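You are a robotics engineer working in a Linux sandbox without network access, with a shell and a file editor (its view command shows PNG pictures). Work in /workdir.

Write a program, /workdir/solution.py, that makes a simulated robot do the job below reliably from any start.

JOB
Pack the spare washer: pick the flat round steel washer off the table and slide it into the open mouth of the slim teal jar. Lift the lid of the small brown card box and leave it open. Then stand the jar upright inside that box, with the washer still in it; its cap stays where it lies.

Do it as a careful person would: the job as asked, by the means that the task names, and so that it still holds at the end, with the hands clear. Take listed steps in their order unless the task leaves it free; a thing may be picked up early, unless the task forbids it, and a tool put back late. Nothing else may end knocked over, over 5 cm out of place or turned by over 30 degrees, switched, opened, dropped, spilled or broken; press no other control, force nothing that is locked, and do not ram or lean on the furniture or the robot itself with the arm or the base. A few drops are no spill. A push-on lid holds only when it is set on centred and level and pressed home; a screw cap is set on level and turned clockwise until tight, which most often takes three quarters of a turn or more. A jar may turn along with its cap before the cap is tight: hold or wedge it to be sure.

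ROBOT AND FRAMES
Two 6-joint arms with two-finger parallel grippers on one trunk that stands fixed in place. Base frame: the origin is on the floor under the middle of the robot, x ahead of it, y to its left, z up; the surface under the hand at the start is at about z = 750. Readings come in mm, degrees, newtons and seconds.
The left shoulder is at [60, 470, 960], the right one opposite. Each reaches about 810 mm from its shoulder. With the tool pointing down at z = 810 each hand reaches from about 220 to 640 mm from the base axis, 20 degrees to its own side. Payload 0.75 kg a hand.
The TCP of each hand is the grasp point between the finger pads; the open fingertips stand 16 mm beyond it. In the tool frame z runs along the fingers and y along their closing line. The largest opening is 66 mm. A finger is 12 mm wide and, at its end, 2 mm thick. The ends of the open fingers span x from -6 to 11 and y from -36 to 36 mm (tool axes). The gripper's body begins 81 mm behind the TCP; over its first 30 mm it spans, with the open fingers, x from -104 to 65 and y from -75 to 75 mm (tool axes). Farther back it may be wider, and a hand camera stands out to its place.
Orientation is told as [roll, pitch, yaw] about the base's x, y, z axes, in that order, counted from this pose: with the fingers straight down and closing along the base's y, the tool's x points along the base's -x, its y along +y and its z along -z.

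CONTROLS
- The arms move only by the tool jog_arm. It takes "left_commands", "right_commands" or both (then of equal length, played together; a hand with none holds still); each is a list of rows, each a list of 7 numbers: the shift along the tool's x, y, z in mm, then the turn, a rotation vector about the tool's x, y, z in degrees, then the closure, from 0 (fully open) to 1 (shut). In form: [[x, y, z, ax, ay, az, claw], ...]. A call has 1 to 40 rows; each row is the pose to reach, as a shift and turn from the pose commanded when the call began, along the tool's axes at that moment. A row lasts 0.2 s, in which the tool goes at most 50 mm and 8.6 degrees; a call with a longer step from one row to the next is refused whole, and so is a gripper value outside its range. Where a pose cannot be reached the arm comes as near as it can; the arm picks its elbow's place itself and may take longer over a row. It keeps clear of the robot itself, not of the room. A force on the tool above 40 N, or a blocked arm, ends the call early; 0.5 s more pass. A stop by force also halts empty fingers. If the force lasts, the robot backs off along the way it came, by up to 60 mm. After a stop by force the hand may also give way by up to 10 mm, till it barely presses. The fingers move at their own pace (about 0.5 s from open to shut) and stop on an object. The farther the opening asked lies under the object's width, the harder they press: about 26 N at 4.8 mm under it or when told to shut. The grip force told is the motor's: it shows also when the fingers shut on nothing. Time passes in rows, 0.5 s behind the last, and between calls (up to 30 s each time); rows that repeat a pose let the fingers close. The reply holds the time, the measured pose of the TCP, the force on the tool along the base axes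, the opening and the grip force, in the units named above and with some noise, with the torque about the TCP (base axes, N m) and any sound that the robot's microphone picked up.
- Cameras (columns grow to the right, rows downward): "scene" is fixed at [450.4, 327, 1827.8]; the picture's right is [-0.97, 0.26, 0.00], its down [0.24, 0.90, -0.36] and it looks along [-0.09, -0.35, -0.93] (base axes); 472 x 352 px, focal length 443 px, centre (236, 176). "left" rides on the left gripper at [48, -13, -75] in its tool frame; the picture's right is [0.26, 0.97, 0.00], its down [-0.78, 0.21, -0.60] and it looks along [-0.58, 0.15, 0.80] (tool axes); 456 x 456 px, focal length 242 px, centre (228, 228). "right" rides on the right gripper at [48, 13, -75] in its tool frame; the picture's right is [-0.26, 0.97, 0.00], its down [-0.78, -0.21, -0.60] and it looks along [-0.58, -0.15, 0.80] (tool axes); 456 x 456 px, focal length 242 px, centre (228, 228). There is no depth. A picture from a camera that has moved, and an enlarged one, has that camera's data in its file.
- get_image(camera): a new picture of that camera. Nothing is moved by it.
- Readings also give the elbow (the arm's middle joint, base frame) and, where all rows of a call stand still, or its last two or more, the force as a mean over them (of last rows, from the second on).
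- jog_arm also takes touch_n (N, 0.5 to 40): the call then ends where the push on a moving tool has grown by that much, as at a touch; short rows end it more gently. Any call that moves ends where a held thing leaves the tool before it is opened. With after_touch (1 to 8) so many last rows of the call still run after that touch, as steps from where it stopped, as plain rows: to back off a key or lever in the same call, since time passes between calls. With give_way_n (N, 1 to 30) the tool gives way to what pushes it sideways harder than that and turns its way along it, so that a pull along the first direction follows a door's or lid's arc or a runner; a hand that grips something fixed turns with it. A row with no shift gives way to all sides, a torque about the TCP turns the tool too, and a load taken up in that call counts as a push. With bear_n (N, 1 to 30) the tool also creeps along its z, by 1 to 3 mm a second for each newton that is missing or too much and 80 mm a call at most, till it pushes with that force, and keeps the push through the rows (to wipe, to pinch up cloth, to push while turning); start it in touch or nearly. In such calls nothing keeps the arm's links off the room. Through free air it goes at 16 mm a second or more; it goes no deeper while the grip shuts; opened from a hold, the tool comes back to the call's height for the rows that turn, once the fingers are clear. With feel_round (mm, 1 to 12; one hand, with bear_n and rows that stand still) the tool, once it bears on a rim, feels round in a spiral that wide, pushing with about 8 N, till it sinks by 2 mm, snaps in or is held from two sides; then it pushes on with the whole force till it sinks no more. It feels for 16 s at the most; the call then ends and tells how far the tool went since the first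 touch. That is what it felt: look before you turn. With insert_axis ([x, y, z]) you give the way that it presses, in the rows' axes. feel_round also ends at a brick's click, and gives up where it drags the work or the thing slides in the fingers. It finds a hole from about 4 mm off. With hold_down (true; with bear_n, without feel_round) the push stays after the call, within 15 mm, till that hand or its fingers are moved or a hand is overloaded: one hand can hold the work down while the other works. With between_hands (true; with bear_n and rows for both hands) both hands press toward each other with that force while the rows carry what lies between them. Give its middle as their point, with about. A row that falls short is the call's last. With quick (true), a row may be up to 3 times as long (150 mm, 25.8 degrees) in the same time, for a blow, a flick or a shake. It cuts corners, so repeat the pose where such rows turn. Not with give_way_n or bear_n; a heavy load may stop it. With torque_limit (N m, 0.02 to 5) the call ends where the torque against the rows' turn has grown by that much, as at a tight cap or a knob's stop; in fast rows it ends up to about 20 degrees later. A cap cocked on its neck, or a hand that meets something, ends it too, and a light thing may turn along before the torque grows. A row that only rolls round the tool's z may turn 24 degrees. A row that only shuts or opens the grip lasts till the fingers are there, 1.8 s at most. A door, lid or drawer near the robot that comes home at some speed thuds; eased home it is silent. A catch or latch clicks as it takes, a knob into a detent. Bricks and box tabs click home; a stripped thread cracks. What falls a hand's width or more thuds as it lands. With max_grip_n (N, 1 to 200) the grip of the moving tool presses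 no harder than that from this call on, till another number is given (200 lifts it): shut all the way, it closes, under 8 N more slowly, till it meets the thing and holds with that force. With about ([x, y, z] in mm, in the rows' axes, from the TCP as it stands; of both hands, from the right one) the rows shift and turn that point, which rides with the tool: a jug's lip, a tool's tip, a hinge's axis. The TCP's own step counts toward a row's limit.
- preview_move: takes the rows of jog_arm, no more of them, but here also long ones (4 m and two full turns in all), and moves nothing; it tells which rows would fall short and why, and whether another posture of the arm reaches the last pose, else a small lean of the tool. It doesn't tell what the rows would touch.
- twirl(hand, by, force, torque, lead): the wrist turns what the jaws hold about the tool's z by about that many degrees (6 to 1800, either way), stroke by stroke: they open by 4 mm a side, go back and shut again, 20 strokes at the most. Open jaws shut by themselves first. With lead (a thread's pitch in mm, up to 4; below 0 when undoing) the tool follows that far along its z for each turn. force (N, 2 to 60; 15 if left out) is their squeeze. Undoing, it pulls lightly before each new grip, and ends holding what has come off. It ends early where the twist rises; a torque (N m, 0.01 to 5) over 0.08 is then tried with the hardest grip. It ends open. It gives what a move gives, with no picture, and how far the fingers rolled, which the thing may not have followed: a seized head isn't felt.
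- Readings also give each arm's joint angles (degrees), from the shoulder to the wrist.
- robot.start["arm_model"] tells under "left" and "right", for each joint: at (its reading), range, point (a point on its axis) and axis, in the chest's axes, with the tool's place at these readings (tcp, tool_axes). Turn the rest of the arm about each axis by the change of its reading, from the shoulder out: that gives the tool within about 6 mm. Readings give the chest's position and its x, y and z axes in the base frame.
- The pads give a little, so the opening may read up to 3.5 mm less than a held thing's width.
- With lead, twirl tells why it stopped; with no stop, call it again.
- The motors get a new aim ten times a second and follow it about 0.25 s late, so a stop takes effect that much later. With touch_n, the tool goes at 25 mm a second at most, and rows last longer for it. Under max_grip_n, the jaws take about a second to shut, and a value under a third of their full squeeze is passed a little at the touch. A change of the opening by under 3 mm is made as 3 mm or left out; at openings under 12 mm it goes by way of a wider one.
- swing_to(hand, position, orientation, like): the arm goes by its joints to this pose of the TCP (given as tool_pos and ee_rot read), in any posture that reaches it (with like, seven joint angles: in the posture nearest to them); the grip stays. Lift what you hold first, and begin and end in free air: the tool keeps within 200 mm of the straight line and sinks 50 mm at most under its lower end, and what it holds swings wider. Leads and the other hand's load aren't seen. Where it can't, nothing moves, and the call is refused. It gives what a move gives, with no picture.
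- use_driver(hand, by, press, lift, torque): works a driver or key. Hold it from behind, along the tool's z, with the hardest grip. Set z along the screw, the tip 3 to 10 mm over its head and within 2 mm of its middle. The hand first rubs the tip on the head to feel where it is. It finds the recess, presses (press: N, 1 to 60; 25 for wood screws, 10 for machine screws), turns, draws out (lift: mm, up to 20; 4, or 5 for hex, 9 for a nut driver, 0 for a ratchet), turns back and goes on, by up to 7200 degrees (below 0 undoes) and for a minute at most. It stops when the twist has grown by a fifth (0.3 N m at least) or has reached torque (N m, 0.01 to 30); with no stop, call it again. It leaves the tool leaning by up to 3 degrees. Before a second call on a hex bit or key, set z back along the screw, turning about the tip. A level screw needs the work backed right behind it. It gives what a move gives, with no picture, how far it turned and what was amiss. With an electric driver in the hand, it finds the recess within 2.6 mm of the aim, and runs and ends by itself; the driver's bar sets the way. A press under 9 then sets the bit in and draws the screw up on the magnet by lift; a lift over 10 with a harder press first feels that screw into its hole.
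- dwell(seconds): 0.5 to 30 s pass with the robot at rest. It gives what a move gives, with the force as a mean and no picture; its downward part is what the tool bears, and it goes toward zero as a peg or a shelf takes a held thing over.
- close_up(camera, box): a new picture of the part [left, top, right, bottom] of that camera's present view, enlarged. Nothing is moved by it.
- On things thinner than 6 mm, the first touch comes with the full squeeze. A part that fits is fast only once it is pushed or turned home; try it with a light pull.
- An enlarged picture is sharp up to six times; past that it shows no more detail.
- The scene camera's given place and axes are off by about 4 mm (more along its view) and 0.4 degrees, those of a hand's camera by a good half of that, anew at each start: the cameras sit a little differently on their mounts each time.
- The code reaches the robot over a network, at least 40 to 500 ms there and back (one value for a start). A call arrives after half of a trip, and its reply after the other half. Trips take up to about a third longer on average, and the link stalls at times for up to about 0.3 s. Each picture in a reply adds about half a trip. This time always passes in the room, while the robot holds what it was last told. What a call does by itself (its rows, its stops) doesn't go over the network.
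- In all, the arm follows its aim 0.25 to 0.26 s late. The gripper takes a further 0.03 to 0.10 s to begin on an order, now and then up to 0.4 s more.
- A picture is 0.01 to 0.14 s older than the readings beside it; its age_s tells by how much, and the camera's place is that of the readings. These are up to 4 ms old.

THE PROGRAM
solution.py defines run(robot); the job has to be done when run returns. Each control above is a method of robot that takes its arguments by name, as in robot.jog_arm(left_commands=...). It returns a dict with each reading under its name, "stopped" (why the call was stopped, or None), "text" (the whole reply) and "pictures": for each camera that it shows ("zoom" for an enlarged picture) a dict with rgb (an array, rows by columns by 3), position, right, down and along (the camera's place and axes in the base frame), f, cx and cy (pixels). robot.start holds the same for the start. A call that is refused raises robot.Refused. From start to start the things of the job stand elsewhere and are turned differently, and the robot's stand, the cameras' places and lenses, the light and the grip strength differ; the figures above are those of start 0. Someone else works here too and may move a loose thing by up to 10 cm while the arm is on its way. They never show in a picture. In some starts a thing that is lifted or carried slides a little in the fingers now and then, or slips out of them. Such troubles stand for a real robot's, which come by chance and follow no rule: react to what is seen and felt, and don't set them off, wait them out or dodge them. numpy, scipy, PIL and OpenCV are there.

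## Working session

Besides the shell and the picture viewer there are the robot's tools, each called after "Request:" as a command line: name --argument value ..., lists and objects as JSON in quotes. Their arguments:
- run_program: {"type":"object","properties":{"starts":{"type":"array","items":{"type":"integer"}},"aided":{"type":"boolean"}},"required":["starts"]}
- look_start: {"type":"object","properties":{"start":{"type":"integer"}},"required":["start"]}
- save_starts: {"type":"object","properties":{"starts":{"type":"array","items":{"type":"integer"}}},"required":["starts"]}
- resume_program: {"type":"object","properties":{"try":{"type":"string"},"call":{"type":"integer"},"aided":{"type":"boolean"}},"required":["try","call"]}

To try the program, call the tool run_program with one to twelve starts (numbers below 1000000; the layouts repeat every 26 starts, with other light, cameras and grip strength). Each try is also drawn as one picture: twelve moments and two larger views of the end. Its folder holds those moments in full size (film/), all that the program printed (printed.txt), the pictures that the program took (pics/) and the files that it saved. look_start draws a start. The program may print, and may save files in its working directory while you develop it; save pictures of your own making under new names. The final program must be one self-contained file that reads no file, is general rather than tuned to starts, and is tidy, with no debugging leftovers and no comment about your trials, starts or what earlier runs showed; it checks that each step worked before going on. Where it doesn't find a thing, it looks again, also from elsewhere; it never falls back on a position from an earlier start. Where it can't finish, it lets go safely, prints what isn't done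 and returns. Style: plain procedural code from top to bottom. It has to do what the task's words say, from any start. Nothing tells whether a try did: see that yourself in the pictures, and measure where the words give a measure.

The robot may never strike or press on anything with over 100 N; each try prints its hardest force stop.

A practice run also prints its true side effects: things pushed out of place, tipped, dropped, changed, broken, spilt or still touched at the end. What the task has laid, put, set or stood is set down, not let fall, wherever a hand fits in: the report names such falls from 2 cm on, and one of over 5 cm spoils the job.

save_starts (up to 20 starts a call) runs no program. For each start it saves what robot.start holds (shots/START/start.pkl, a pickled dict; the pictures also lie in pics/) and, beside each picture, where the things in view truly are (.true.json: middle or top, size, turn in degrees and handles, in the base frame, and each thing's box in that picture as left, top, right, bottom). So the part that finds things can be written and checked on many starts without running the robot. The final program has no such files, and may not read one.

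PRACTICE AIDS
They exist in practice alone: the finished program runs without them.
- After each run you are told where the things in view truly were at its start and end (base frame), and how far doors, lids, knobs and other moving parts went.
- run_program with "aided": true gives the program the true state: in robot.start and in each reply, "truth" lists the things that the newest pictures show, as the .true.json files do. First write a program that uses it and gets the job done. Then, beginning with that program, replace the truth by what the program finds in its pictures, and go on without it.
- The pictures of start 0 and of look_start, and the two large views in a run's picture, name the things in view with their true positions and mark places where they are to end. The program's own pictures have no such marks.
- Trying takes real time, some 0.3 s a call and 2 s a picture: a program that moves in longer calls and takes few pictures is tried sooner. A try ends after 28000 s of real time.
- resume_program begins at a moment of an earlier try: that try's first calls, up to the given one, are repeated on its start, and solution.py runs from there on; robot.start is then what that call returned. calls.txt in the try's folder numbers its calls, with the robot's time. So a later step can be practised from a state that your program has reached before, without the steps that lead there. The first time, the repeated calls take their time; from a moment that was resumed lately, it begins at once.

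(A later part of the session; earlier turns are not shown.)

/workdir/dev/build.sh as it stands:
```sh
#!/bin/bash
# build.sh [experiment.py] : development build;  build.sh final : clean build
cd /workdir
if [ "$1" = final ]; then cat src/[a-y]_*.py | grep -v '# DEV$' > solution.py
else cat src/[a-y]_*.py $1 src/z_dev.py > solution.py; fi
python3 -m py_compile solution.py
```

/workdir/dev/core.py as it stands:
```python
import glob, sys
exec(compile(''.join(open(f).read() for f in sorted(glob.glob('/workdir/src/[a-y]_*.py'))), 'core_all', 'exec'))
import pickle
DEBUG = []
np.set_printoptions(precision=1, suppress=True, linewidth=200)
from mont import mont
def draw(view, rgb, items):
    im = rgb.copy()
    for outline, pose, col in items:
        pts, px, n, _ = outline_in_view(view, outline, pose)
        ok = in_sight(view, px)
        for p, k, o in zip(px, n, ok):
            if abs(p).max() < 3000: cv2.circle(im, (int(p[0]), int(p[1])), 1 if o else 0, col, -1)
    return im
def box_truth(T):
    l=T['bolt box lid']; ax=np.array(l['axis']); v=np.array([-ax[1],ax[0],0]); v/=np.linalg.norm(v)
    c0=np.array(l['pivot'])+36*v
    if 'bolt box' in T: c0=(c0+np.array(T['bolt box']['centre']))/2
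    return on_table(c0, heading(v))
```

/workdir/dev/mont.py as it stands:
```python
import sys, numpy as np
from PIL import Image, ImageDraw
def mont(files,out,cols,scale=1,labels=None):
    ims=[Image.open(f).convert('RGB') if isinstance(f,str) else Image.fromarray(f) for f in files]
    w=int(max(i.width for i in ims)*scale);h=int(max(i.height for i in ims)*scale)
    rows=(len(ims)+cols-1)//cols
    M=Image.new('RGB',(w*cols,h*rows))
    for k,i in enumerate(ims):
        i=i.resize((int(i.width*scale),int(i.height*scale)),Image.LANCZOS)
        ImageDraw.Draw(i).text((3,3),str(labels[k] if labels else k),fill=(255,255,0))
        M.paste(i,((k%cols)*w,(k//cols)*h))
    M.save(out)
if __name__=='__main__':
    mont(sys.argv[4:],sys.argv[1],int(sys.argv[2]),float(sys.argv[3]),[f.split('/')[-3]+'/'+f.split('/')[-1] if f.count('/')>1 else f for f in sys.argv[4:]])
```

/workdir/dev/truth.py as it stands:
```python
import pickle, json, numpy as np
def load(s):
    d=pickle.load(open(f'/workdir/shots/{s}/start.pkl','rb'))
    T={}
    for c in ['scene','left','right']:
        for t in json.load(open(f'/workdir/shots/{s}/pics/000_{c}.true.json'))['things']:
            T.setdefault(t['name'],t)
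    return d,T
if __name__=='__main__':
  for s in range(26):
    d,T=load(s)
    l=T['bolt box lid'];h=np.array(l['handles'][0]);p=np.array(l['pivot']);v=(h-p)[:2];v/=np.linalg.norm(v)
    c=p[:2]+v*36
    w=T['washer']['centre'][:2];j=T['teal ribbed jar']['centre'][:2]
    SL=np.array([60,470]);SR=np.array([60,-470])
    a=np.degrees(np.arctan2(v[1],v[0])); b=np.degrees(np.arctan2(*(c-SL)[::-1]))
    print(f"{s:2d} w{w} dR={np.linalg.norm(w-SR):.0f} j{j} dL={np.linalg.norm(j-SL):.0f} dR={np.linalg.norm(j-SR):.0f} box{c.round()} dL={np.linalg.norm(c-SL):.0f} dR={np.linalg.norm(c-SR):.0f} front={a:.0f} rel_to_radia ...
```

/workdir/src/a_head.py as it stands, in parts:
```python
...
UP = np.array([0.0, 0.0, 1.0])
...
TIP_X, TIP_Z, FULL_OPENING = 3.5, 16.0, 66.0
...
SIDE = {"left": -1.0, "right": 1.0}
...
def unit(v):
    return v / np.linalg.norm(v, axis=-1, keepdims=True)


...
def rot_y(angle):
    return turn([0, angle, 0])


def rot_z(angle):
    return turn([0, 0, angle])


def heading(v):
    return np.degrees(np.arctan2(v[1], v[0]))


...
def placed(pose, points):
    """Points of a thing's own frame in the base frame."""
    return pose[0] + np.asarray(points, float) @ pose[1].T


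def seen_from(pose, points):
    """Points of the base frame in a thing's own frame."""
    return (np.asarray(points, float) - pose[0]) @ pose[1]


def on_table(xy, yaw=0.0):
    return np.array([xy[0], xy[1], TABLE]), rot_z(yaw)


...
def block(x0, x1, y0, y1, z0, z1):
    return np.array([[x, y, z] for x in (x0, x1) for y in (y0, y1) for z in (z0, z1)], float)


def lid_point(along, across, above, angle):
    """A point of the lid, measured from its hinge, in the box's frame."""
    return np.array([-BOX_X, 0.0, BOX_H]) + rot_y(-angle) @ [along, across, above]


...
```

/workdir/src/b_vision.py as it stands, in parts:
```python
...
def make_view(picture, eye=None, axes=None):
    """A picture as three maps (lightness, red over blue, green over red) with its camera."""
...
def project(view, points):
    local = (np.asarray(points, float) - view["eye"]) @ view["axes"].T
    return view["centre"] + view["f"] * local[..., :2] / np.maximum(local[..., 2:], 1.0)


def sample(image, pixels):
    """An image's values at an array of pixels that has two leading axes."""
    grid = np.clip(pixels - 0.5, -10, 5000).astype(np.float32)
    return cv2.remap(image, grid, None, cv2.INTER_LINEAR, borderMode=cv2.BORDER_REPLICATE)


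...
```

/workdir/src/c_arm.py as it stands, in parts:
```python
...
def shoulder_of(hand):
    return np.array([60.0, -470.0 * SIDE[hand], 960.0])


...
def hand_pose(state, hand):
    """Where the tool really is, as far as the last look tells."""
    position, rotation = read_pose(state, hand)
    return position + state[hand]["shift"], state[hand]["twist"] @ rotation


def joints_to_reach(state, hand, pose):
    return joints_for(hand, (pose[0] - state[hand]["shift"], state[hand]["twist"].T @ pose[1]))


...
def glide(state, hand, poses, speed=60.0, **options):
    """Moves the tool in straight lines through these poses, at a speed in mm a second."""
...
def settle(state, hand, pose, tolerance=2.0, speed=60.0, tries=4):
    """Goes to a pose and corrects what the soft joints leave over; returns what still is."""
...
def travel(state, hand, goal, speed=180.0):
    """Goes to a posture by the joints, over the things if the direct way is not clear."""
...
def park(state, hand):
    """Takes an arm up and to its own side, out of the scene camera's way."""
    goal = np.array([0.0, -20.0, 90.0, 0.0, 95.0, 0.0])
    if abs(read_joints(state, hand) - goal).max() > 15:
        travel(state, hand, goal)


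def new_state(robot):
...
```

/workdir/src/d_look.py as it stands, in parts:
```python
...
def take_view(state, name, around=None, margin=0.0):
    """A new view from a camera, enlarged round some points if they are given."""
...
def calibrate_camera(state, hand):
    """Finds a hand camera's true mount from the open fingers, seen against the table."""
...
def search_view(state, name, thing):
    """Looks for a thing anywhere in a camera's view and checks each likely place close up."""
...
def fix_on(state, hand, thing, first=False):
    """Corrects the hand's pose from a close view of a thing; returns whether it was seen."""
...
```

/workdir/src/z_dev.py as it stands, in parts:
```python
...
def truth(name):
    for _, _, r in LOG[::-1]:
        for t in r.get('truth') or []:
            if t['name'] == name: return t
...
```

View /workdir/dev/m1.png

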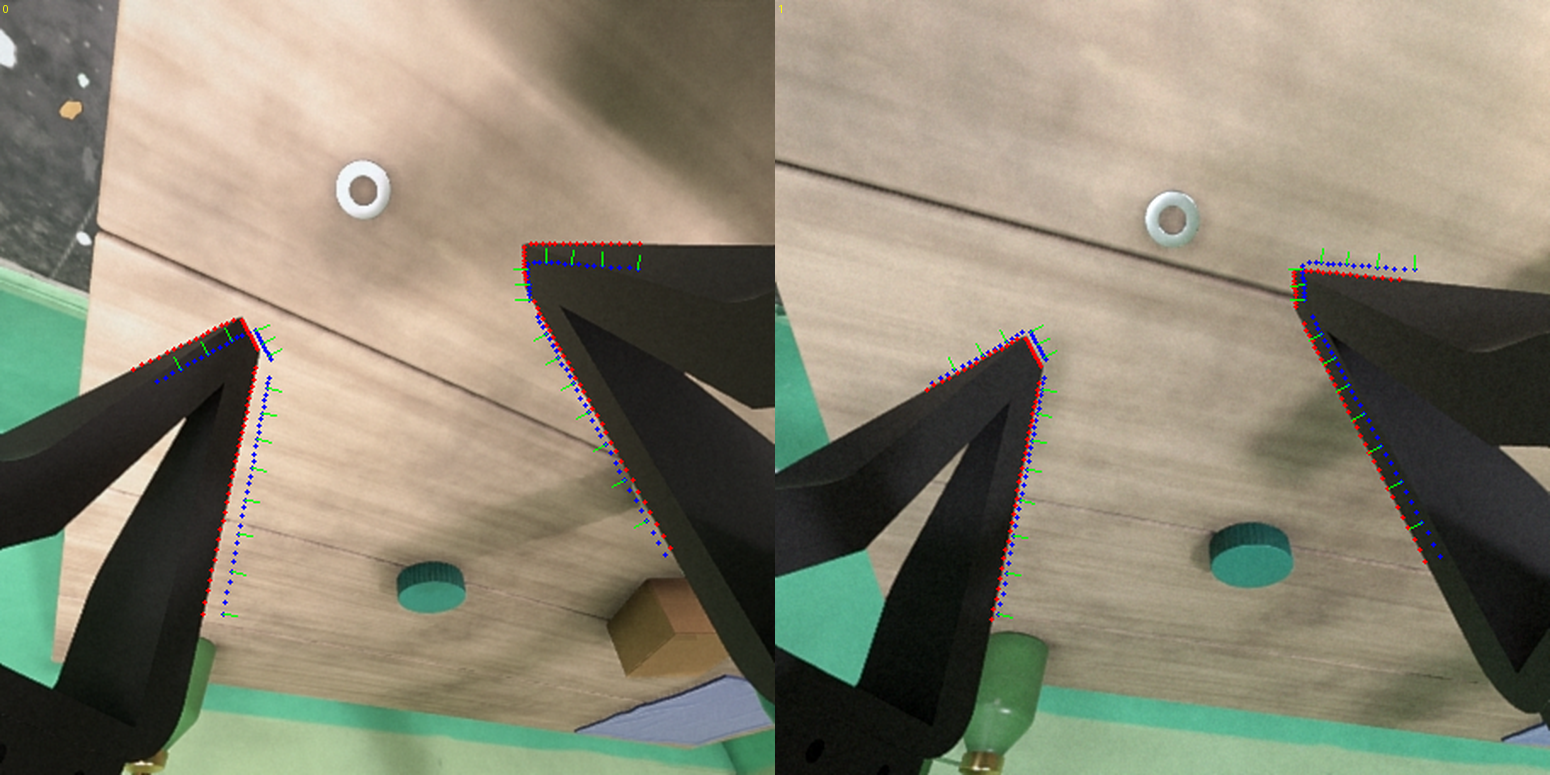

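```bash
cd /workdir/dev && python3 - <<'E'
from truth import load
d,T=load(10)
for k,v in T.items(): print(v)
print(open('/workdir/shots/10/pics/000_scene.true.json').read()[:300])
E
cat > x2.py <<'E'
def hook_rotation(azimuth, lean, side):
    z = rot_z(azimuth) @ rot_y(-lean) @ -UP
    y = side * (rot_z(azimuth) @ rot_y(-lean) @ [-1.0, 0, 0])
    return np.stack([np.cross(y, z), y, z], 1)

def tr():
    a, b = truth('bolt box lid'), truth('bolt box')
    print('   truth', a and {k: v for k, v in a.items() if k not in ('name', 'size', 'axis', 'kind')}, b and (b['centre'], b['yaw'], b['tilt']))

def run(robot):
    state = new_state(robot)
    for hand in SIDE: calibrate_camera(state, hand)
    for hand in SIDE: park(state, hand)
    for thing, name in (('jar', 'teal ribbed jar'), ('box', 'bolt box')):
        state[thing] = search_view(state, 'scene', thing)
        print(thing, state[thing][0], round(heading(state[thing][1][:, 0])), truth(name))
    tr()
    h = 'left'
    box = state['box']
    side = 1
    R = box[1] @ hook_rotation(180, 40, side)
    tip = np.array([TIP_X, side * 33.3, TIP_Z])
    at = lambda p: (placed(box, p) - R @ tip, R)
    print(joints_to_reach(state, h, at([90, 0, 110])), joints_to_reach(state, h, at([38, 0, 38])), joints_to_reach(state, h, at([-76, 0, 98])))
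    travel(state, h, joints_to_reach(state, h, at([100, 0, 110])))
    fix_on(state, h, 'box', True)
    settle(state, h, at([70, 0, 60]))
    fix_on(state, h, 'box')
    settle(state, h, at([54, 0, 38]))
    fix_on(state, h, 'box')
    print(settle(state, h, at([38, 0, 38]), 1.5, 25))
    fix_on(state, h, 'box')
    print('tip', seen_from(box, placed(hand_pose(state, h), tip)))
    take_view(state, h); tr()
    for p in [[38, 0, 46], [38, 0, 54], lid_point(68, 0, -4, 20), lid_point(64, 0, -2, 40), lid_point(64, 0, 0, 60), lid_point(64, 0, 0, 80), lid_point(64, 0, 0, 100), lid_point(64, 0, 0, 120)]:
        glide(state, h, [at(p)], 30)
        print(np.array(p), 'tip', seen_from(box, placed(hand_pose(state, h), tip)), state['readings']['left_contact_force'], [l for l in state['readings']['text'].split('\n') if 'heard' in l])
        take_view(state, h); tr()
    for p in [lid_point(70, 0, 0, 100), lid_point(70, 0, 0, 70), [60, 0, 150]]:
        glide(state, h, [at(p)], 30)
        take_view(state, h); tr()
    robot.dwell(seconds=10)
    take_view(state, h); tr()
    park(state, h)
    take_view(state, 'scene', placed(box, block(-90, 50, -60, 60, 0, 130)), 10); tr()
E
./build.sh dev/x2.py
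```

```text
{'name': 'washer', 'centre': [476.0, -170.0, 751.0], 'size': [24.0, 24.0, 3.0], 'yaw': 74.0, 'tilt': 0, 'foot_top_z': [750.0, 753.0], 'box': [151, 167, 159, 174]}
{'name': 'teal jar', 'top': [327.0, 74.0, 754.0], 'size': [44.0, 44.0], 'yaw': 55.0}
{'name': 'bolt box lid', 'centre': [566.0, 194.0, 801.0], 'handles': [[535.0, 216.0, 801.0]], 'moves': 'turns', 'axis': [0.58, 0.82, 0.0], 'pivot': [598.0, 171.0, 800.0], 'now': -0.0, 'shut_open': [0.0, 130.0], 'box': [201, 258, 235, 303]}
{'name': 'teal ribbed jar', 'centre': [327.0, 74.0, 847.0], 'size': [64.0, 64.0, 195.0], 'yaw': 55.0, 'tilt': 0, 'foot_top_z': [750.0, 945.0], 'box': [237, 173, 261, 203]}
{'name': 'spares box', 'top': [569.0, 192.0, 754.0], 'size': [106.0, 66.0], 'yaw': -125.0}
{"time_s": 0.0, "things": [{"name": "washer", "centre": [476.0, -170.0, 751.0], "size": [24.0, 24.0, 3.0], "yaw": 74.0, "tilt": 0, "foot_top_z": [750.0, 753.0], "box": [151, 167, 159, 174]}, {"name": "teal jar", "top": [327.0, 74.0, 754.0], "size": [44.0, 44.0], "yaw": 55.0}, {"name": "bolt box lid"
```

Request:
run_program --starts '[10]' --aided true

```text
start 10: the program crashed; ended at 11 s after 9 calls; force stops 0; side effects: none; picture: runs/008_start10/film.png
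truly, at the start (base frame, mm): washer middle [476.0, -170.0, 751.0], turned 74.0 degrees; teal jar top [327.0, 74.0, 754.0], turned 55.0 degrees; bolt box lid middle [566.0, 194.0, 801.0], turned to -0.0 degrees (shut 0.0, open 130.0); teal ribbed jar middle [327.0, 74.0, 847.0], turned 55.0 degrees; spares box top [569.0, 192.0, 754.0], turned -125.0 degrees
truly, at the end (base frame, mm): washer middle [476.0, -170.0, 751.0], turned 74.0 degrees; teal jar top [327.0, 74.0, 754.0], turned 55.0 degrees; bolt box lid middle [566.0, 194.0, 801.0], turned to -0.0 degrees (shut 0.0, open 130.0); teal ribbed jar middle [327.0, 74.0, 847.0], turned 55.0 degrees; spares box top [569.0, 192.0, 754.0], turned -125.0 degrees
truly, parts that move: bolt box lid turns from 0 (shut) to 130 (open) degrees: -0 at the start, -0 to -0 on the way, -0 at the end
jar [323.1  81.2 750. ] 0 {'name': 'teal ribbed jar', 'centre': [327.0, 74.0, 847.0], 'size': [64.0, 64.0, 195.0], 'yaw': 55.0, 'tilt': 0, 'foot_top_z': [750.0, 945.0]}
box [559.1 203.  750. ] -35 None
   truth {'centre': [566.0, 194.0, 801.0], 'handles': [[535.0, 216.0, 801.0]], 'moves': 'turns', 'pivot': [598.0, 171.0, 800.0], 'now': -0.0, 'shut_open': [0.0, 130.0]} None
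None None None
Traceback (most recent call last):
  File "solution.py", line 834, in run
    try: _run(Recorder(robot))
         ~~~~^^^^^^^^^^^^^^^^^
  File "solution.py", line 781, in run
    travel(state, h, joints_to_reach(state, h, at([100, 0, 110])))
    ~~~~~~^^^^^^^^^^^^^^^^^^^^^^^^^^^^^^^^^^^^^^^^^^^^^^^^^^^^^^^^
  File "solution.py", line 616, in travel
    wanted = min(45.0, clearance(state, hand, start) - 3, clearance(state, hand, goal) - 3)
                                                          ~~~~~~~~~^^^^^^^^^^^^^^^^^^^
  File "solution.py", line 587, in clearance
    balls = arm_balls(hand, pose_at_joints(state, hand, joints), opening_of(state, hand), joints)
                            ~~~~~~~~~~~~~~^^^^^^^^^^^^^^^^^^^^^
  File "solution.py", line 509, in pose_at_joints
    position, rotation = tool_at(hand, joints)
                         ~~~~~~~^^^^^^^^^^^^^^
  File "solution.py", line 395, in tool_at
    return arm_points(hand, joints)[2]
           ~~~~~~~~~~^^^^^^^^^^^^^^
  File "solution.py", line 385, in arm_points
    waist, shoulder, elbow, forearm, wrist, roll = joints
    ^^^^^^^^^^^^^^^^^^^^^^^^^^^^^^^^^^^^^^^^^^^^
TypeError: cannot unpack non-iterable NoneType object
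```

```bash
cd /workdir/dev && python3 - <<'E'
from truth import load
for s in range(40):
    d,T=load(s)
    if 'bolt box' in T: print(s,T['bolt box'])
E
python3 - <<'E'
p='/workdir/dev/x2.py'; s=open(p).read()
s=s.replace("    box = state['box']\n","    l = truth('bolt box lid'); v = unit((np.array(l['handles'][0]) - l['pivot'])[:2])\n    box = state['box'] = on_table(np.array(l['pivot'][:2]) + 36 * v, heading(v))\n")
open(p,'w').write(s)
E
./build.sh dev/x2.py
```

```text
2 {'name': 'bolt box', 'centre': [528.0, 314.0, 775.0], 'size': [112.0, 72.0, 50.0], 'yaw': 21.0, 'tilt': 0, 'foot_top_z': [750.0, 800.0]}
3 {'name': 'bolt box', 'centre': [568.0, 328.0, 775.0], 'size': [112.0, 72.0, 50.0], 'yaw': -70.0, 'tilt': 0, 'foot_top_z': [750.0, 800.0], 'box': [338, 271, 350, 297]}
4 {'name': 'bolt box', 'centre': [474.0, 165.0, 775.0], 'size': [112.0, 72.0, 50.0], 'yaw': 36.0, 'tilt': 0, 'foot_top_z': [750.0, 800.0], 'box': [296, 154, 339, 180]}
8 {'name': 'bolt box', 'centre': [454.0, 103.0, 775.0], 'size': [112.0, 72.0, 50.0], 'yaw': 73.0, 'tilt': 0, 'foot_top_z': [750.0, 800.0], 'box': [258, 143, 282, 155]}
11 {'name': 'bolt box', 'centre': [500.0, 323.0, 775.0], 'size': [112.0, 72.0, 50.0], 'yaw': 103.0, 'tilt': 0, 'foot_top_z': [750.0, 800.0], 'box': [88, 151, 128, 198]}
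14 {'name': 'bolt box', 'centre': [452.0, 145.0, 775.0], 'size': [112.0, 72.0, 50.0], 'yaw': 47.0, 'tilt': 0, 'foot_top_z': [750.0, 800.0], 'box': [290, 161, 310, 194]}
15 {'name': 'bolt box', 'centre': [488.0, 223.0, 775.0], 'size': [112.0, 72.0, 50.0], 'yaw': -39.0, 'tilt': 0, 'foot_top_z': [750.0, 800.0], 'box': [301, 134, 342, 174]}
19 {'name': 'bolt box', 'centre': [457.0, -10.0, 775.0], 'size': [112.0, 72.0, 50.0], 'yaw': -89.0, 'tilt': 0, 'foot_top_z': [750.0, 800.0], 'box': [268, 276, 280, 304]}
21 {'name': 'bolt box', 'centre': [452.0, 27.0, 775.0], 'size': [112.0, 72.0, 50.0], 'yaw': 174.0, 'tilt': 0, 'foot_top_z': [750.0, 800.0], 'box': [291, 213, 337, 269]}
22 {'name': 'bolt box', 'centre': [421.0, 26.0, 775.0], 'size': [112.0, 72.0, 50.0], 'yaw': -89.0, 'tilt': 0, 'foot_top_z': [750.0, 800.0]}
23 {'name': 'bolt box', 'centre': [493.0, 196.0, 775.0], 'size': [112.0, 72.0, 50.0], 'yaw': -40.0, 'tilt': 0, 'foot_top_z': [750.0, 800.0], 'box': [301, 129, 344, 176]}
25 {'name': 'bolt box', 'centre': [455.0, 239.0, 775.0], 'size': [112.0, 72.0, 50.0], 'yaw': -77.0, 'tilt': 0, 'foot_top_z': [750.0, 800.0], 'box': [336, 246, 376, 275]}
29 {'name': 'bolt box', 'centre': [568.0, 328.0, 775.0], 'size': [112.0, 72.0, 50.0], 'yaw': -70.0, 'tilt': 0, 'foot_top_z': [750.0, 800.0], 'box': [320, 90, 359, 131]}
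30 {'name': 'bolt box', 'centre': [474.0, 165.0, 775.0], 'size': [112.0, 72.0, 50.0], 'yaw': 36.0, 'tilt': 0, 'foot_top_z': [750.0, 800.0], 'box': [287, 238, 308, 267]}
31 {'name': 'bolt box', 'centre': [481.0, 262.0, 775.0], 'size': [112.0, 72.0, 50.0], 'yaw': 21.0, 'tilt': 0, 'foot_top_z': [750.0, 800.0], 'box': [143, 106, 173, 120]}
34 {'name': 'bolt box', 'centre': [454.0, 103.0, 775.0], 'size': [112.0, 72.0, 50.0], 'yaw': 73.0, 'tilt': 0, 'foot_top_z': [750.0, 800.0], 'box': [286, 248, 340, 278]}
35 {'name': 'bolt box', 'centre': [595.0, 370.0, 775.0], 'size': [112.0, 72.0, 50.0], 'yaw': -158.0, 'tilt': 0, 'foot_top_z': [750.0, 800.0], 'box': [193, 73, 222, 106]}
```

Request:
run_program --starts '[10]' --aided true

```text
start 10: the program ran to its end; ended at 73 s after 48 calls; force stops 0; side effects: none; picture: runs/009_start10/film.png
truly, at the start (base frame, mm): washer middle [476.0, -170.0, 751.0], turned 74.0 degrees; teal jar top [327.0, 74.0, 754.0], turned 55.0 degrees; bolt box lid middle [566.0, 194.0, 801.0], turned to -0.0 degrees (shut 0.0, open 130.0); teal ribbed jar middle [327.0, 74.0, 847.0], turned 55.0 degrees; spares box top [569.0, 192.0, 754.0], turned -125.0 degrees
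truly, at the end (base frame, mm): washer middle [476.0, -170.0, 751.0], turned 74.0 degrees; teal jar top [327.0, 74.0, 754.0], turned 55.0 degrees; bolt box lid middle [621.0, 156.0, 837.0], turned to 113.6 degrees (shut 0.0, open 130.0); teal ribbed jar middle [327.0, 74.0, 847.0], turned 55.0 degrees; spares box top [577.0, 186.0, 754.0], turned -125.0 degrees
truly, parts that move: bolt box lid turns from 0 (shut) to 130 (open) degrees: -0 at the start, -0 to 113.6 on the way, 113.6 at the end
.0]], 'moves': 'turns', 'pivot': [603.0, 168.0, 800.0], 'now': 19.5, 'shut_open': [0.0, 130.0]} ([574.0, 189.0, 775.0], -125.0, 0)
[14.3  0.  89.6] tip [15.1  0.1 87.9] [-16.4, 8.1, 1.2] []
   truth {'centre': [580.0, 184.0, 823.0], 'handles': [[554.0, 202.0, 844.0]], 'moves': 'turns', 'pivot': [607.0, 165.0, 800.0], 'now': 33.6, 'shut_open': [0.0, 130.0]} ([577.0, 186.0, 775.0], -125.0, 0)
[ -4.    0.  105.4] tip [ -3.6   0.4 104. ] [-18.3, 9.1, 0.8] []
   truth {'centre': [587.0, 179.0, 832.0], 'handles': [[569.0, 192.0, 862.0]], 'moves': 'turns', 'pivot': [607.0, 165.0, 800.0], 'now': 52.3, 'shut_open': [0.0, 130.0]} ([577.0, 186.0, 775.0], -125.0, 0)
[-24.9   0.  113. ] tip [-24.9   0.1 112.9] [-19.0, 10.6, 0.4] []
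   truth {'centre': [597.0, 172.0, 839.0], 'handles': [[588.0, 178.0, 874.0]], 'moves': 'turns', 'pivot': [607.0, 165.0, 800.0], 'now': 72.3, 'shut_open': [0.0, 130.0]} ([577.0, 186.0, 775.0], -125.0, 0)
[-47.1   0.  113. ] tip [-46.    0.1 112.3] [-20.6, 11.2, 0.5] []
   truth {'centre': [608.0, 164.0, 840.0], 'handles': [[609.0, 164.0, 877.0]], 'moves': 'turns', 'pivot': [607.0, 165.0, 800.0], 'now': 91.4, 'shut_open': [0.0, 130.0]} ([577.0, 186.0, 775.0], -125.0, 0)
[-68.    0.  105.4] tip [-68.   -0.2 105.5] [-23.3, 13.6, -0.4] []
   truth {'centre': [621.0, 156.0, 837.0], 'handles': [[633.0, 147.0, 871.0]], 'moves': 'turns', 'pivot': [607.0, 165.0, 800.0], 'now': 113.6, 'shut_open': [0.0, 130.0]} ([577.0, 186.0, 775.0], -125.0, 0)
   truth {'centre': [621.0, 156.0, 837.0], 'handles': [[633.0, 147.0, 871.0]], 'moves': 'turns', 'pivot': [607.0, 165.0, 800.0], 'now': 113.6, 'shut_open': [0.0, 130.0]} ([577.0, 186.0, 775.0], -125.0, 0)
   truth {'centre': [621.0, 156.0, 837.0], 'handles': [[633.0, 147.0, 871.0]], 'moves': 'turns', 'pivot': [607.0, 165.0, 800.0], 'now': 113.6, 'shut_open': [0.0, 130.0]} ([577.0, 186.0, 775.0], -125.0, 0)
   truth {'centre': [621.0, 156.0, 837.0], 'handles': [[633.0, 147.0, 871.0]], 'moves': 'turns', 'pivot': [607.0, 165.0, 800.0], 'now': 113.6, 'shut_open': [0.0, 130.0]} ([577.0, 186.0, 775.0], -125.0, 0)
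   truth {'centre': [621.0, 156.0, 837.0], 'handles': [[633.0, 147.0, 871.0]], 'moves': 'turns', 'pivot': [607.0, 165.0, 800.0], 'now': 113.6, 'shut_open': [0.0, 130.0]} ([577.0, 186.0, 775.0], -125.0, 0)
   truth {'centre': [621.0, 156.0, 837.0], 'handles': [[633.0, 147.0, 871.0]], 'moves': 'turns', 'pivot': [607.0, 165.0, 800.0], 'now': 113.6, 'shut_open': [0.0, 130.0]} ([577.0, 186.0, 775.0], -125.0, 0)
```

```bash
cd /workdir && cut -c1-250 runs/009_start10/printed.txt | head -24; python3 dev/mont.py dev/m1.png 5 0.66 runs/009_start10/fit_*.jpg $(ls runs/009_start10/pics/*_left.png | tail -n 13) $(ls runs/009_start10/pics/*zoom.png | tail -n 1)
```

```text
jar [323.2  81.2 750. ] 0 {'name': 'teal ribbed jar', 'centre': [327.0, 74.0, 847.0], 'size': [64.0, 64.0, 195.0], 'yaw': 55.0, 'tilt': 0, 'foot_top_z': [750.0, 945.0]}
box [559. 203. 750.] -35 None
   truth {'centre': [566.0, 194.0, 801.0], 'handles': [[535.0, 216.0, 801.0]], 'moves': 'turns', 'pivot': [598.0, 171.0, 800.0], 'now': -0.0, 'shut_open': [0.0, 130.0]} None
[ 24.5  16.5 111.3  29.5  14.5  52.8] [ 25.8  32.7 100.6  41.4   9.5  41.5] [27.8 46.  61.5  9.1 33.  76.4]
fix left box 0.95 [-1.  -1.3 -0.3] [ 1.4 -0.5 -3. ]
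fix left box 0.95 [ 0.3 -1.8 -0.9] [-0.2 -0.1  0.1]
fix left box 0.94 [0.  0.4 0.1] [-0.1  0.1 -0.1]
0.405190623554317
fix left box 0.84 [-0.1  0.1 -1.1] [ 0.2 -0.5  0.2]
tip [37.2 -0.4 39.3]
   truth {'centre': [566.0, 194.0, 801.0], 'handles': [[535.0, 216.0, 801.0]], 'moves': 'turns', 'pivot': [598.0, 171.0, 800.0], 'now': -0.0, 'shut_open': [0.0, 130.0]} ([569.0, 192.0, 775.0], -125.0, 0)
[38  0 46] tip [34.7 -1.5 49.5] [13.8, -5.3, -8.4] []
   truth {'centre': [567.0, 193.0, 804.0], 'handles': [[537.0, 215.0, 807.0]], 'moves': 'turns', 'pivot': [600.0, 170.0, 800.0], 'now': 4.3, 'shut_open': [0.0, 130.0]} ([571.0, 191.0, 775.0], -125.0, 0)
[38  0 54] tip [35.3 -0.8 56.9] [14.2, -5.8, -9.7] []
   truth {'centre': [568.0, 193.0, 808.0], 'handles': [[538.0, 214.0, 814.0]], 'moves': 'turns', 'pivot': [600.0, 170.0, 800.0], 'now': 9.6, 'shut_open': [0.0, 130.0]} ([571.0, 191.0, 775.0], -125.0, 0)
[29.3  0.  69.5] tip [29.1 -0.  69.8] [-3.1, 0.8, -9.1] []
   truth {'centre': [573.0, 190.0, 814.0], 'handles': [[544.0, 210.0, 827.0]], 'moves': 'turns', 'pivot': [603.0, 168.0, 800.0], 'now': 19.5, 'shut_open': [0.0, 130.0]} ([574.0, 189.0, 775.0], -125.0, 0)
[14.3  0.  89.6] tip [15.1  0.1 87.9] [-16.4, 8.1, 1.2] []
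   truth {'centre': [580.0, 184.0, 823.0], 'handles': [[554.0, 202.0, 844.0]], 'moves': 'turns', 'pivot': [607.0, 165.0, 800.0], 'now': 33.6, 'shut_open': [0.0, 130.0]} ([577.0, 186.0, 775.0], -125.0, 0)
[ -4.    0.  105.4] tip [ -3.6   0.4 104. ] [-18.3, 9.1, 0.8] []
   truth {'centre': [587.0, 179.0, 832.0], 'handles': [[569.0, 192.0, 862.0]], 'moves': 'turns', 'pivot': [607.0, 165.0, 800.0], 'now': 52.3, 'shut_open': [0.0, 130.0]} ([577.0, 186.0, 775.0], -125.0, 0)
[-24.9   0.  113. ] tip [-24.9   0.1 112.9] [-19.0, 10.6, 0.4] []
   truth {'centre': [597.0, 172.0, 839.0], 'handles': [[588.0, 178.0, 874.0]], 'moves': 'turns', 'pivot': [607.0, 165.0, 800.0], 'now': 72.3, 'shut_open': [0.0, 130.0]} ([577.0, 186.0, 775.0], -125.0, 0)
[-47.1   0.  113. ] tip [-46.    0.1 112.3] [-20.6, 11.2, 0.5] []
```

View /workdir/dev/m1.png

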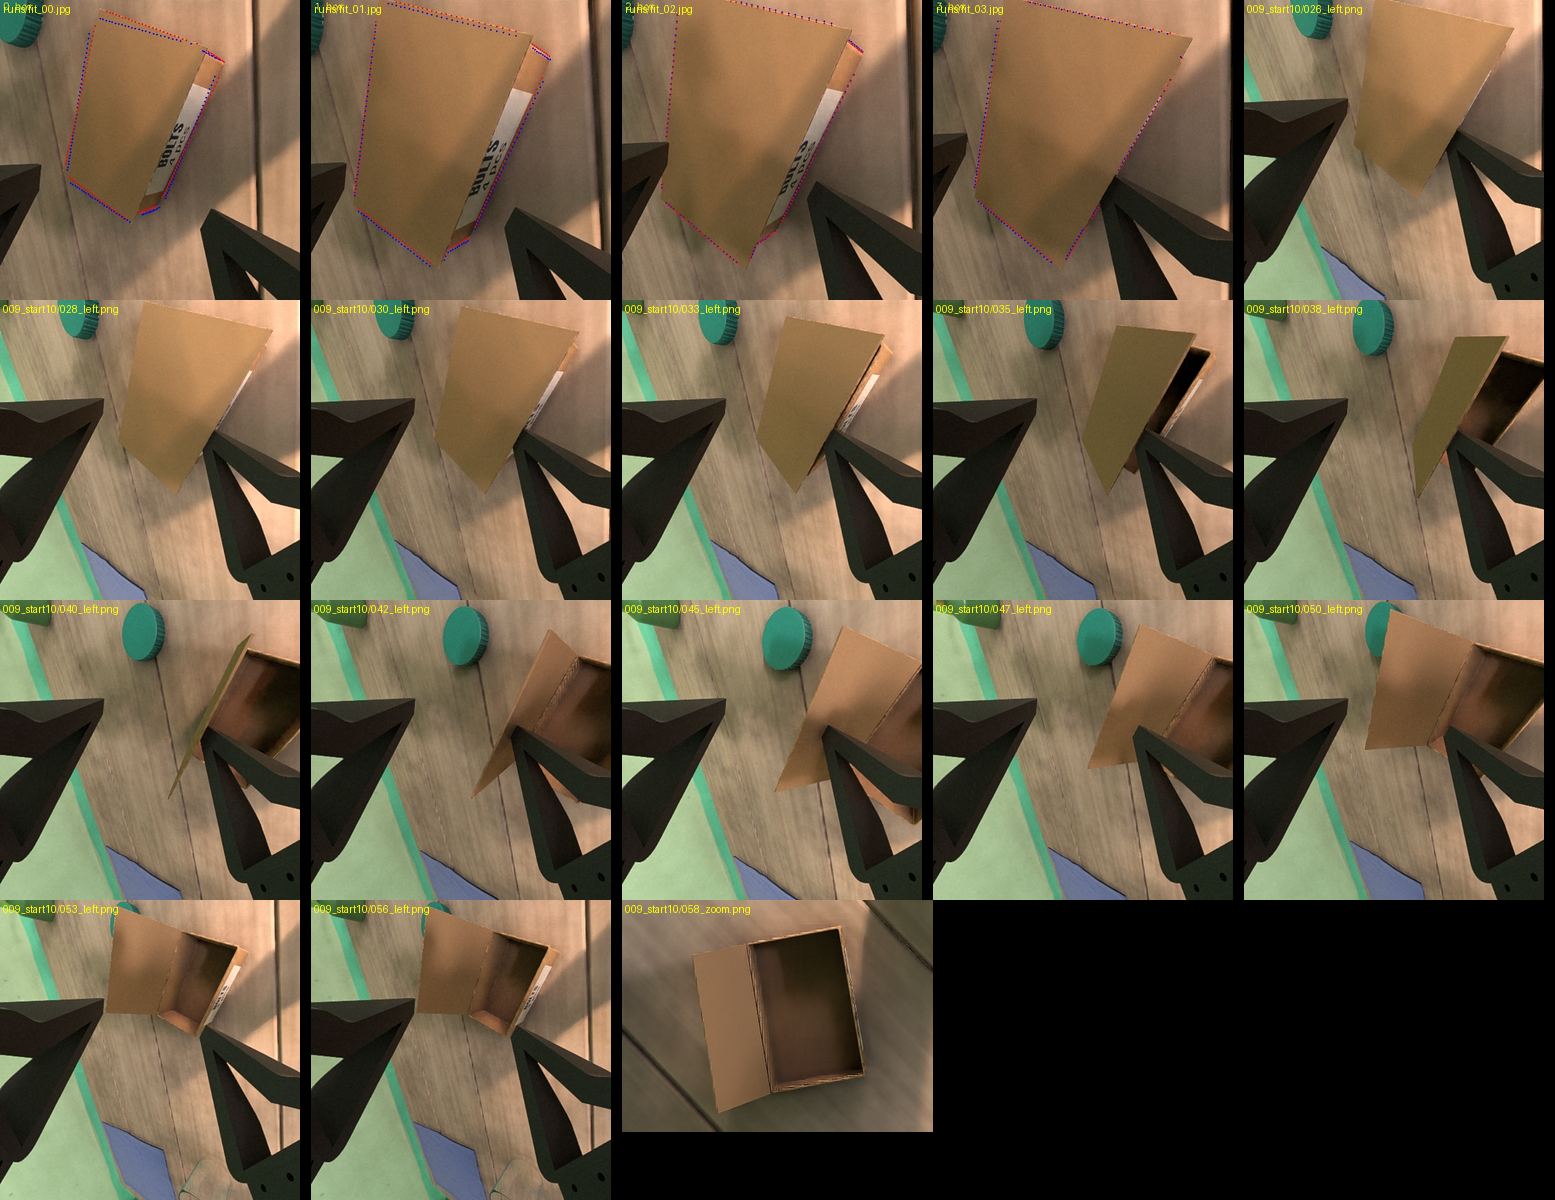

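```bash
cd /workdir && python3 dev/mont.py dev/m1.png 2 1.7 runs/009_start10/pics/058_zoom.png runs/009_start10/pics/050_left.png; cat runs/009_start10/pics/058_zoom.json
```

```text
{"position": [462.7, 172.6, 2189.8], "right": [-0.7093, 0.7049, 0.0], "down": [0.6971, 0.7015, -0.1483], "along": [-0.1045, -0.1052, -0.9889], "f": 2745.4, "cx": 409.2, "cy": -431.5, "age_s": 0.091}
```

View /workdir/dev/m1.png

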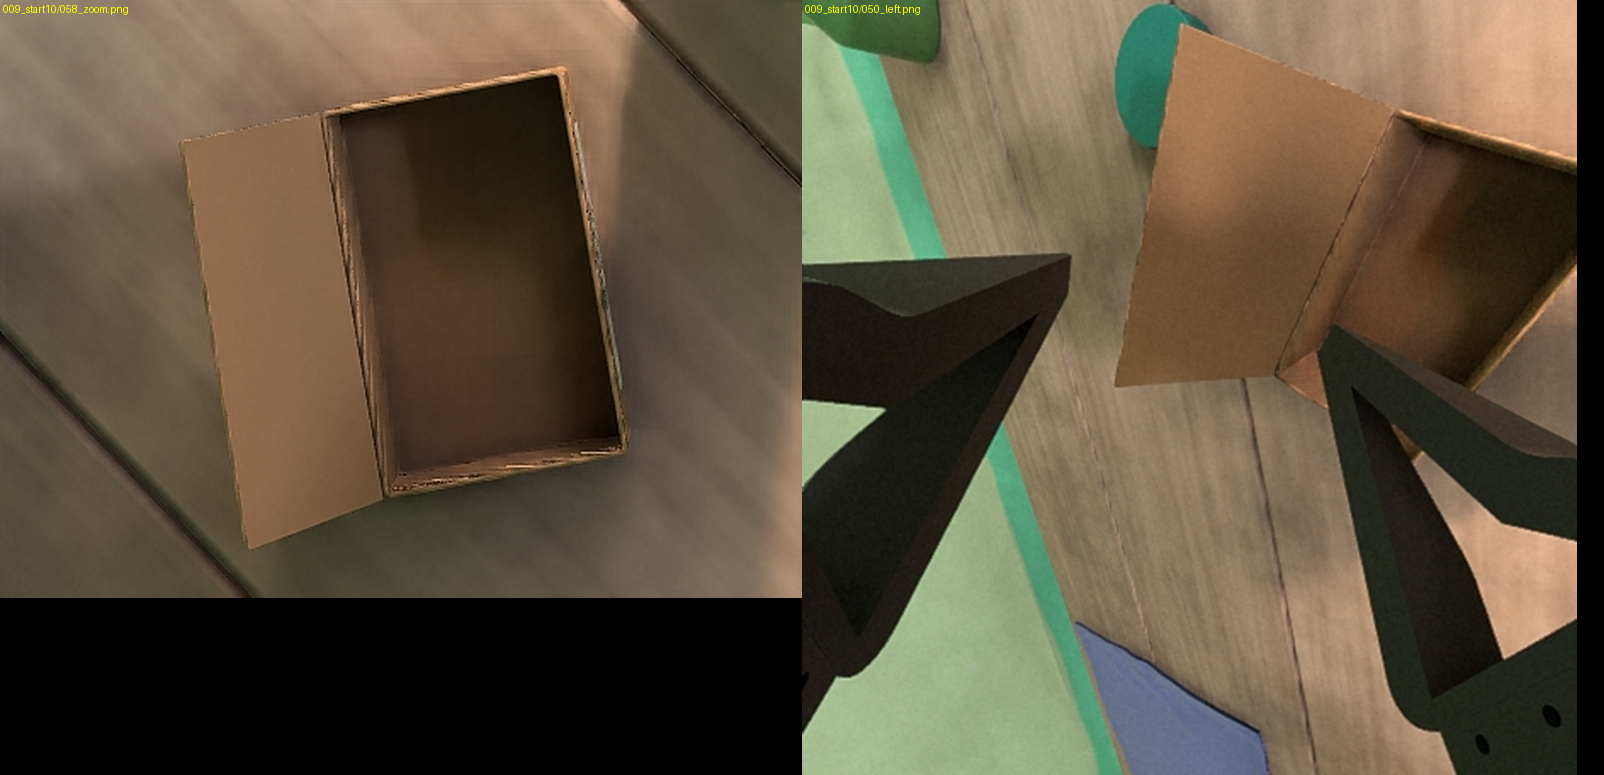

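```bash
cd /workdir/dev && cat > t_geo.py <<'E'
from core import *
from truth import load
for s in range(40):
    d,T=load(s); b=box_truth(T)
    e=np.array(d['pictures']['scene']['position'])-b[0]
    L=shoulder_of('left')-b[0]; Rr=shoulder_of('right')-b[0]
    w=lambda a:(a+180)%360-180
    print(s,'tilt %.0f'%np.degrees(np.arctan2(np.hypot(*e[:2]),e[2])),'az from left shoulder %.0f'%w(heading(e)-heading(L)),'az from front %.0f'%w(heading(e)-heading(b[1][:,0])),'dist %.0f'%np.linalg.norm(e),'| right az from front %.0f'%w(heading(Rr)-heading(b[1][:,0])), 'chest', d['chest position'])
E
python3 t_geo.py
```

```text
0 tilt 14 az from left shoulder -11 az from front -31 dist 1112 | right az from front 54 chest [0.1, -0.0, 959.9]
1 tilt 25 az from left shoulder 62 az from front 42 dist 1320 | right az from front 50 chest [-0.1, -0.0, 959.9]
2 tilt 5 az from left shoulder 91 az from front -38 dist 1162 | right az from front -52 chest [-0.1, -0.2, 960.0]
3 tilt 17 az from left shoulder 114 az from front 78 dist 1257 | right az from front 37 chest [-0.0, -0.1, 959.9]
4 tilt 18 az from left shoulder 115 az from front -47 dist 1444 | right az from front -69 chest [0.0, 0.1, 960.1]
5 tilt 16 az from left shoulder 133 az from front -5 dist 1204 | right az from front -51 chest [0.2, -0.1, 960.1]
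6 tilt 8 az from left shoulder 91 az from front 131 dist 1182 | right az from front 120 chest [0.0, -0.0, 960.0]
7 tilt 17 az from left shoulder 75 az from front 136 dist 1213 | right az from front 140 chest [-0.2, 0.0, 960.0]
8 tilt 18 az from left shoulder 121 az from front -85 dist 1498 | right az from front -108 chest [0.0, 0.1, 960.0]
9 tilt 13 az from left shoulder 134 az from front -168 dist 1197 | right az from front 126 chest [-0.2, -0.1, 960.1]
10 tilt 4 az from left shoulder 39 az from front 46 dist 1444 | right az from front 88 chest [0.1, -0.0, 960.1]
11 tilt 21 az from left shoulder 51 az from front -161 dist 1258 | right az from front -132 chest [0.1, 0.2, 959.9]
12 tilt 18 az from left shoulder 42 az from front 137 dist 1602 | right az from front 166 chest [-0.1, 0.0, 960.0]
13 tilt 6 az from left shoulder -6 az from front 30 dist 1055 | right az from front 115 chest [0.0, -0.1, 959.9]
14 tilt 16 az from left shoulder 110 az from front -66 dist 1069 | right az from front -80 chest [-0.1, 0.0, 960.0]
15 tilt 22 az from left shoulder 127 az from front 46 dist 1172 | right az from front 7 chest [0.0, -0.2, 960.1]
16 tilt 26 az from left shoulder 110 az from front 67 dist 1237 | right az from front 33 chest [-0.1, -0.1, 960.0]
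17 tilt 16 az from left shoulder 91 az from front 131 dist 1256 | right az from front 106 chest [0.0, 0.1, 959.9]
18 tilt 23 az from left shoulder 84 az from front 110 dist 1298 | right az from front 99 chest [-0.0, 0.0, 959.9]
19 tilt 9 az from left shoulder 99 az from front 48 dist 1074 | right az from front 48 chest [0.0, -0.1, 960.1]
20 tilt 1 az from left shoulder 74 az from front 81 dist 1070 | right az from front 87 chest [0.0, 0.2, 959.9]
21 tilt 12 az from left shoulder 110 az from front 158 dist 1078 | right az from front 148 chest [-0.0, -0.2, 960.0]
22 tilt 3 az from left shoulder 36 az from front -16 dist 1421 | right az from front 53 chest [-0.0, -0.1, 960.0]
23 tilt 16 az from left shoulder 123 az from front 40 dist 1124 | right az from front 7 chest [0.1, -0.0, 959.9]
24 tilt 22 az from left shoulder 100 az from front 112 dist 1204 | right az from front 85 chest [0.1, -0.1, 959.9]
25 tilt 16 az from left shoulder 140 az from front 97 dist 1201 | right az from front 48 chest [-0.0, -0.1, 960.0]
26 tilt 5 az from left shoulder 93 az from front 73 dist 1483 | right az from front 54 chest [-0.2, -0.0, 960.0]
27 tilt 6 az from left shoulder 90 az from front 70 dist 1180 | right az from front 50 chest [-0.0, 0.1, 959.9]
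28 tilt 7 az from left shoulder 140 az from front 10 dist 1161 | right az from front -52 chest [0.1, -0.1, 960.1]
29 tilt 22 az from left shoulder 83 az from front 47 dist 1319 | right az from front 37 chest [-0.0, -0.1, 959.9]
30 tilt 9 az from left shoulder 107 az from front -55 dist 1072 | right az from front -69 chest [-0.1, 0.0, 959.9]
31 tilt 15 az from left shoulder 69 az from front -69 dist 1210 | right az from front -51 chest [0.1, -0.1, 960.0]
32 tilt 13 az from left shoulder 118 az from front 157 dist 1204 | right az from front 120 chest [0.0, -0.0, 959.9]
33 tilt 2 az from left shoulder 126 az from front -173 dist 1072 | right az from front 140 chest [-0.1, -0.1, 960.1]
34 tilt 11 az from left shoulder 101 az from front -105 dist 1124 | right az from front -108 chest [0.1, 0.0, 960.0]
35 tilt 18 az from left shoulder 62 az from front 120 dist 1294 | right az from front 126 chest [0.1, 0.0, 960.2]
36 tilt 14 az from left shoulder 84 az from front 91 dist 1136 | right az from front 88 chest [-0.1, -0.2, 960.0]
37 tilt 20 az from left shoulder 65 az from front -147 dist 1291 | right az from front -132 chest [0.1, -0.2, 959.9]
38 tilt 21 az from left shoulder 61 az from front 156 dist 1280 | right az from front 166 chest [-0.0, -0.1, 959.8]
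39 tilt 11 az from left shoulder 112 az from front 149 dist 1167 | right az from front 115 chest [-0.1, 0.0, 960.1]
```

```bash
cd /workdir/dev && cat > t_top.py <<'E'
from core import *
from truth import load
ims=[]
for s in range(26):
    d,T=load(s); pic=d['pictures']['scene']; v=make_view(pic)
    x,y=np.meshgrid(np.arange(950,100,-3.0),np.arange(800,-500,-3.3),indexing='ij')
    g=np.stack([x,y,0*x+750],-1)
    im=sample(pic['rgb'],project(v,g))
    P=lambda p:(int((800-p[1])/3.3),int((950-p[0])/3))
    cv2.rectangle(im,P((150,-480)),P((850,520)),(255,255,0))
    b=box_truth(T); cv2.line(im,P(b[0]),P(placed(b,[80,0,0])),(255,0,0),2)
    ims.append(im)
mont(ims[:16],'m1.png',4,1); mont(ims[16:],'m2.png',4,1,list(range(16,26)))
E
python3 t_top.py
```

```text
(no output)
```

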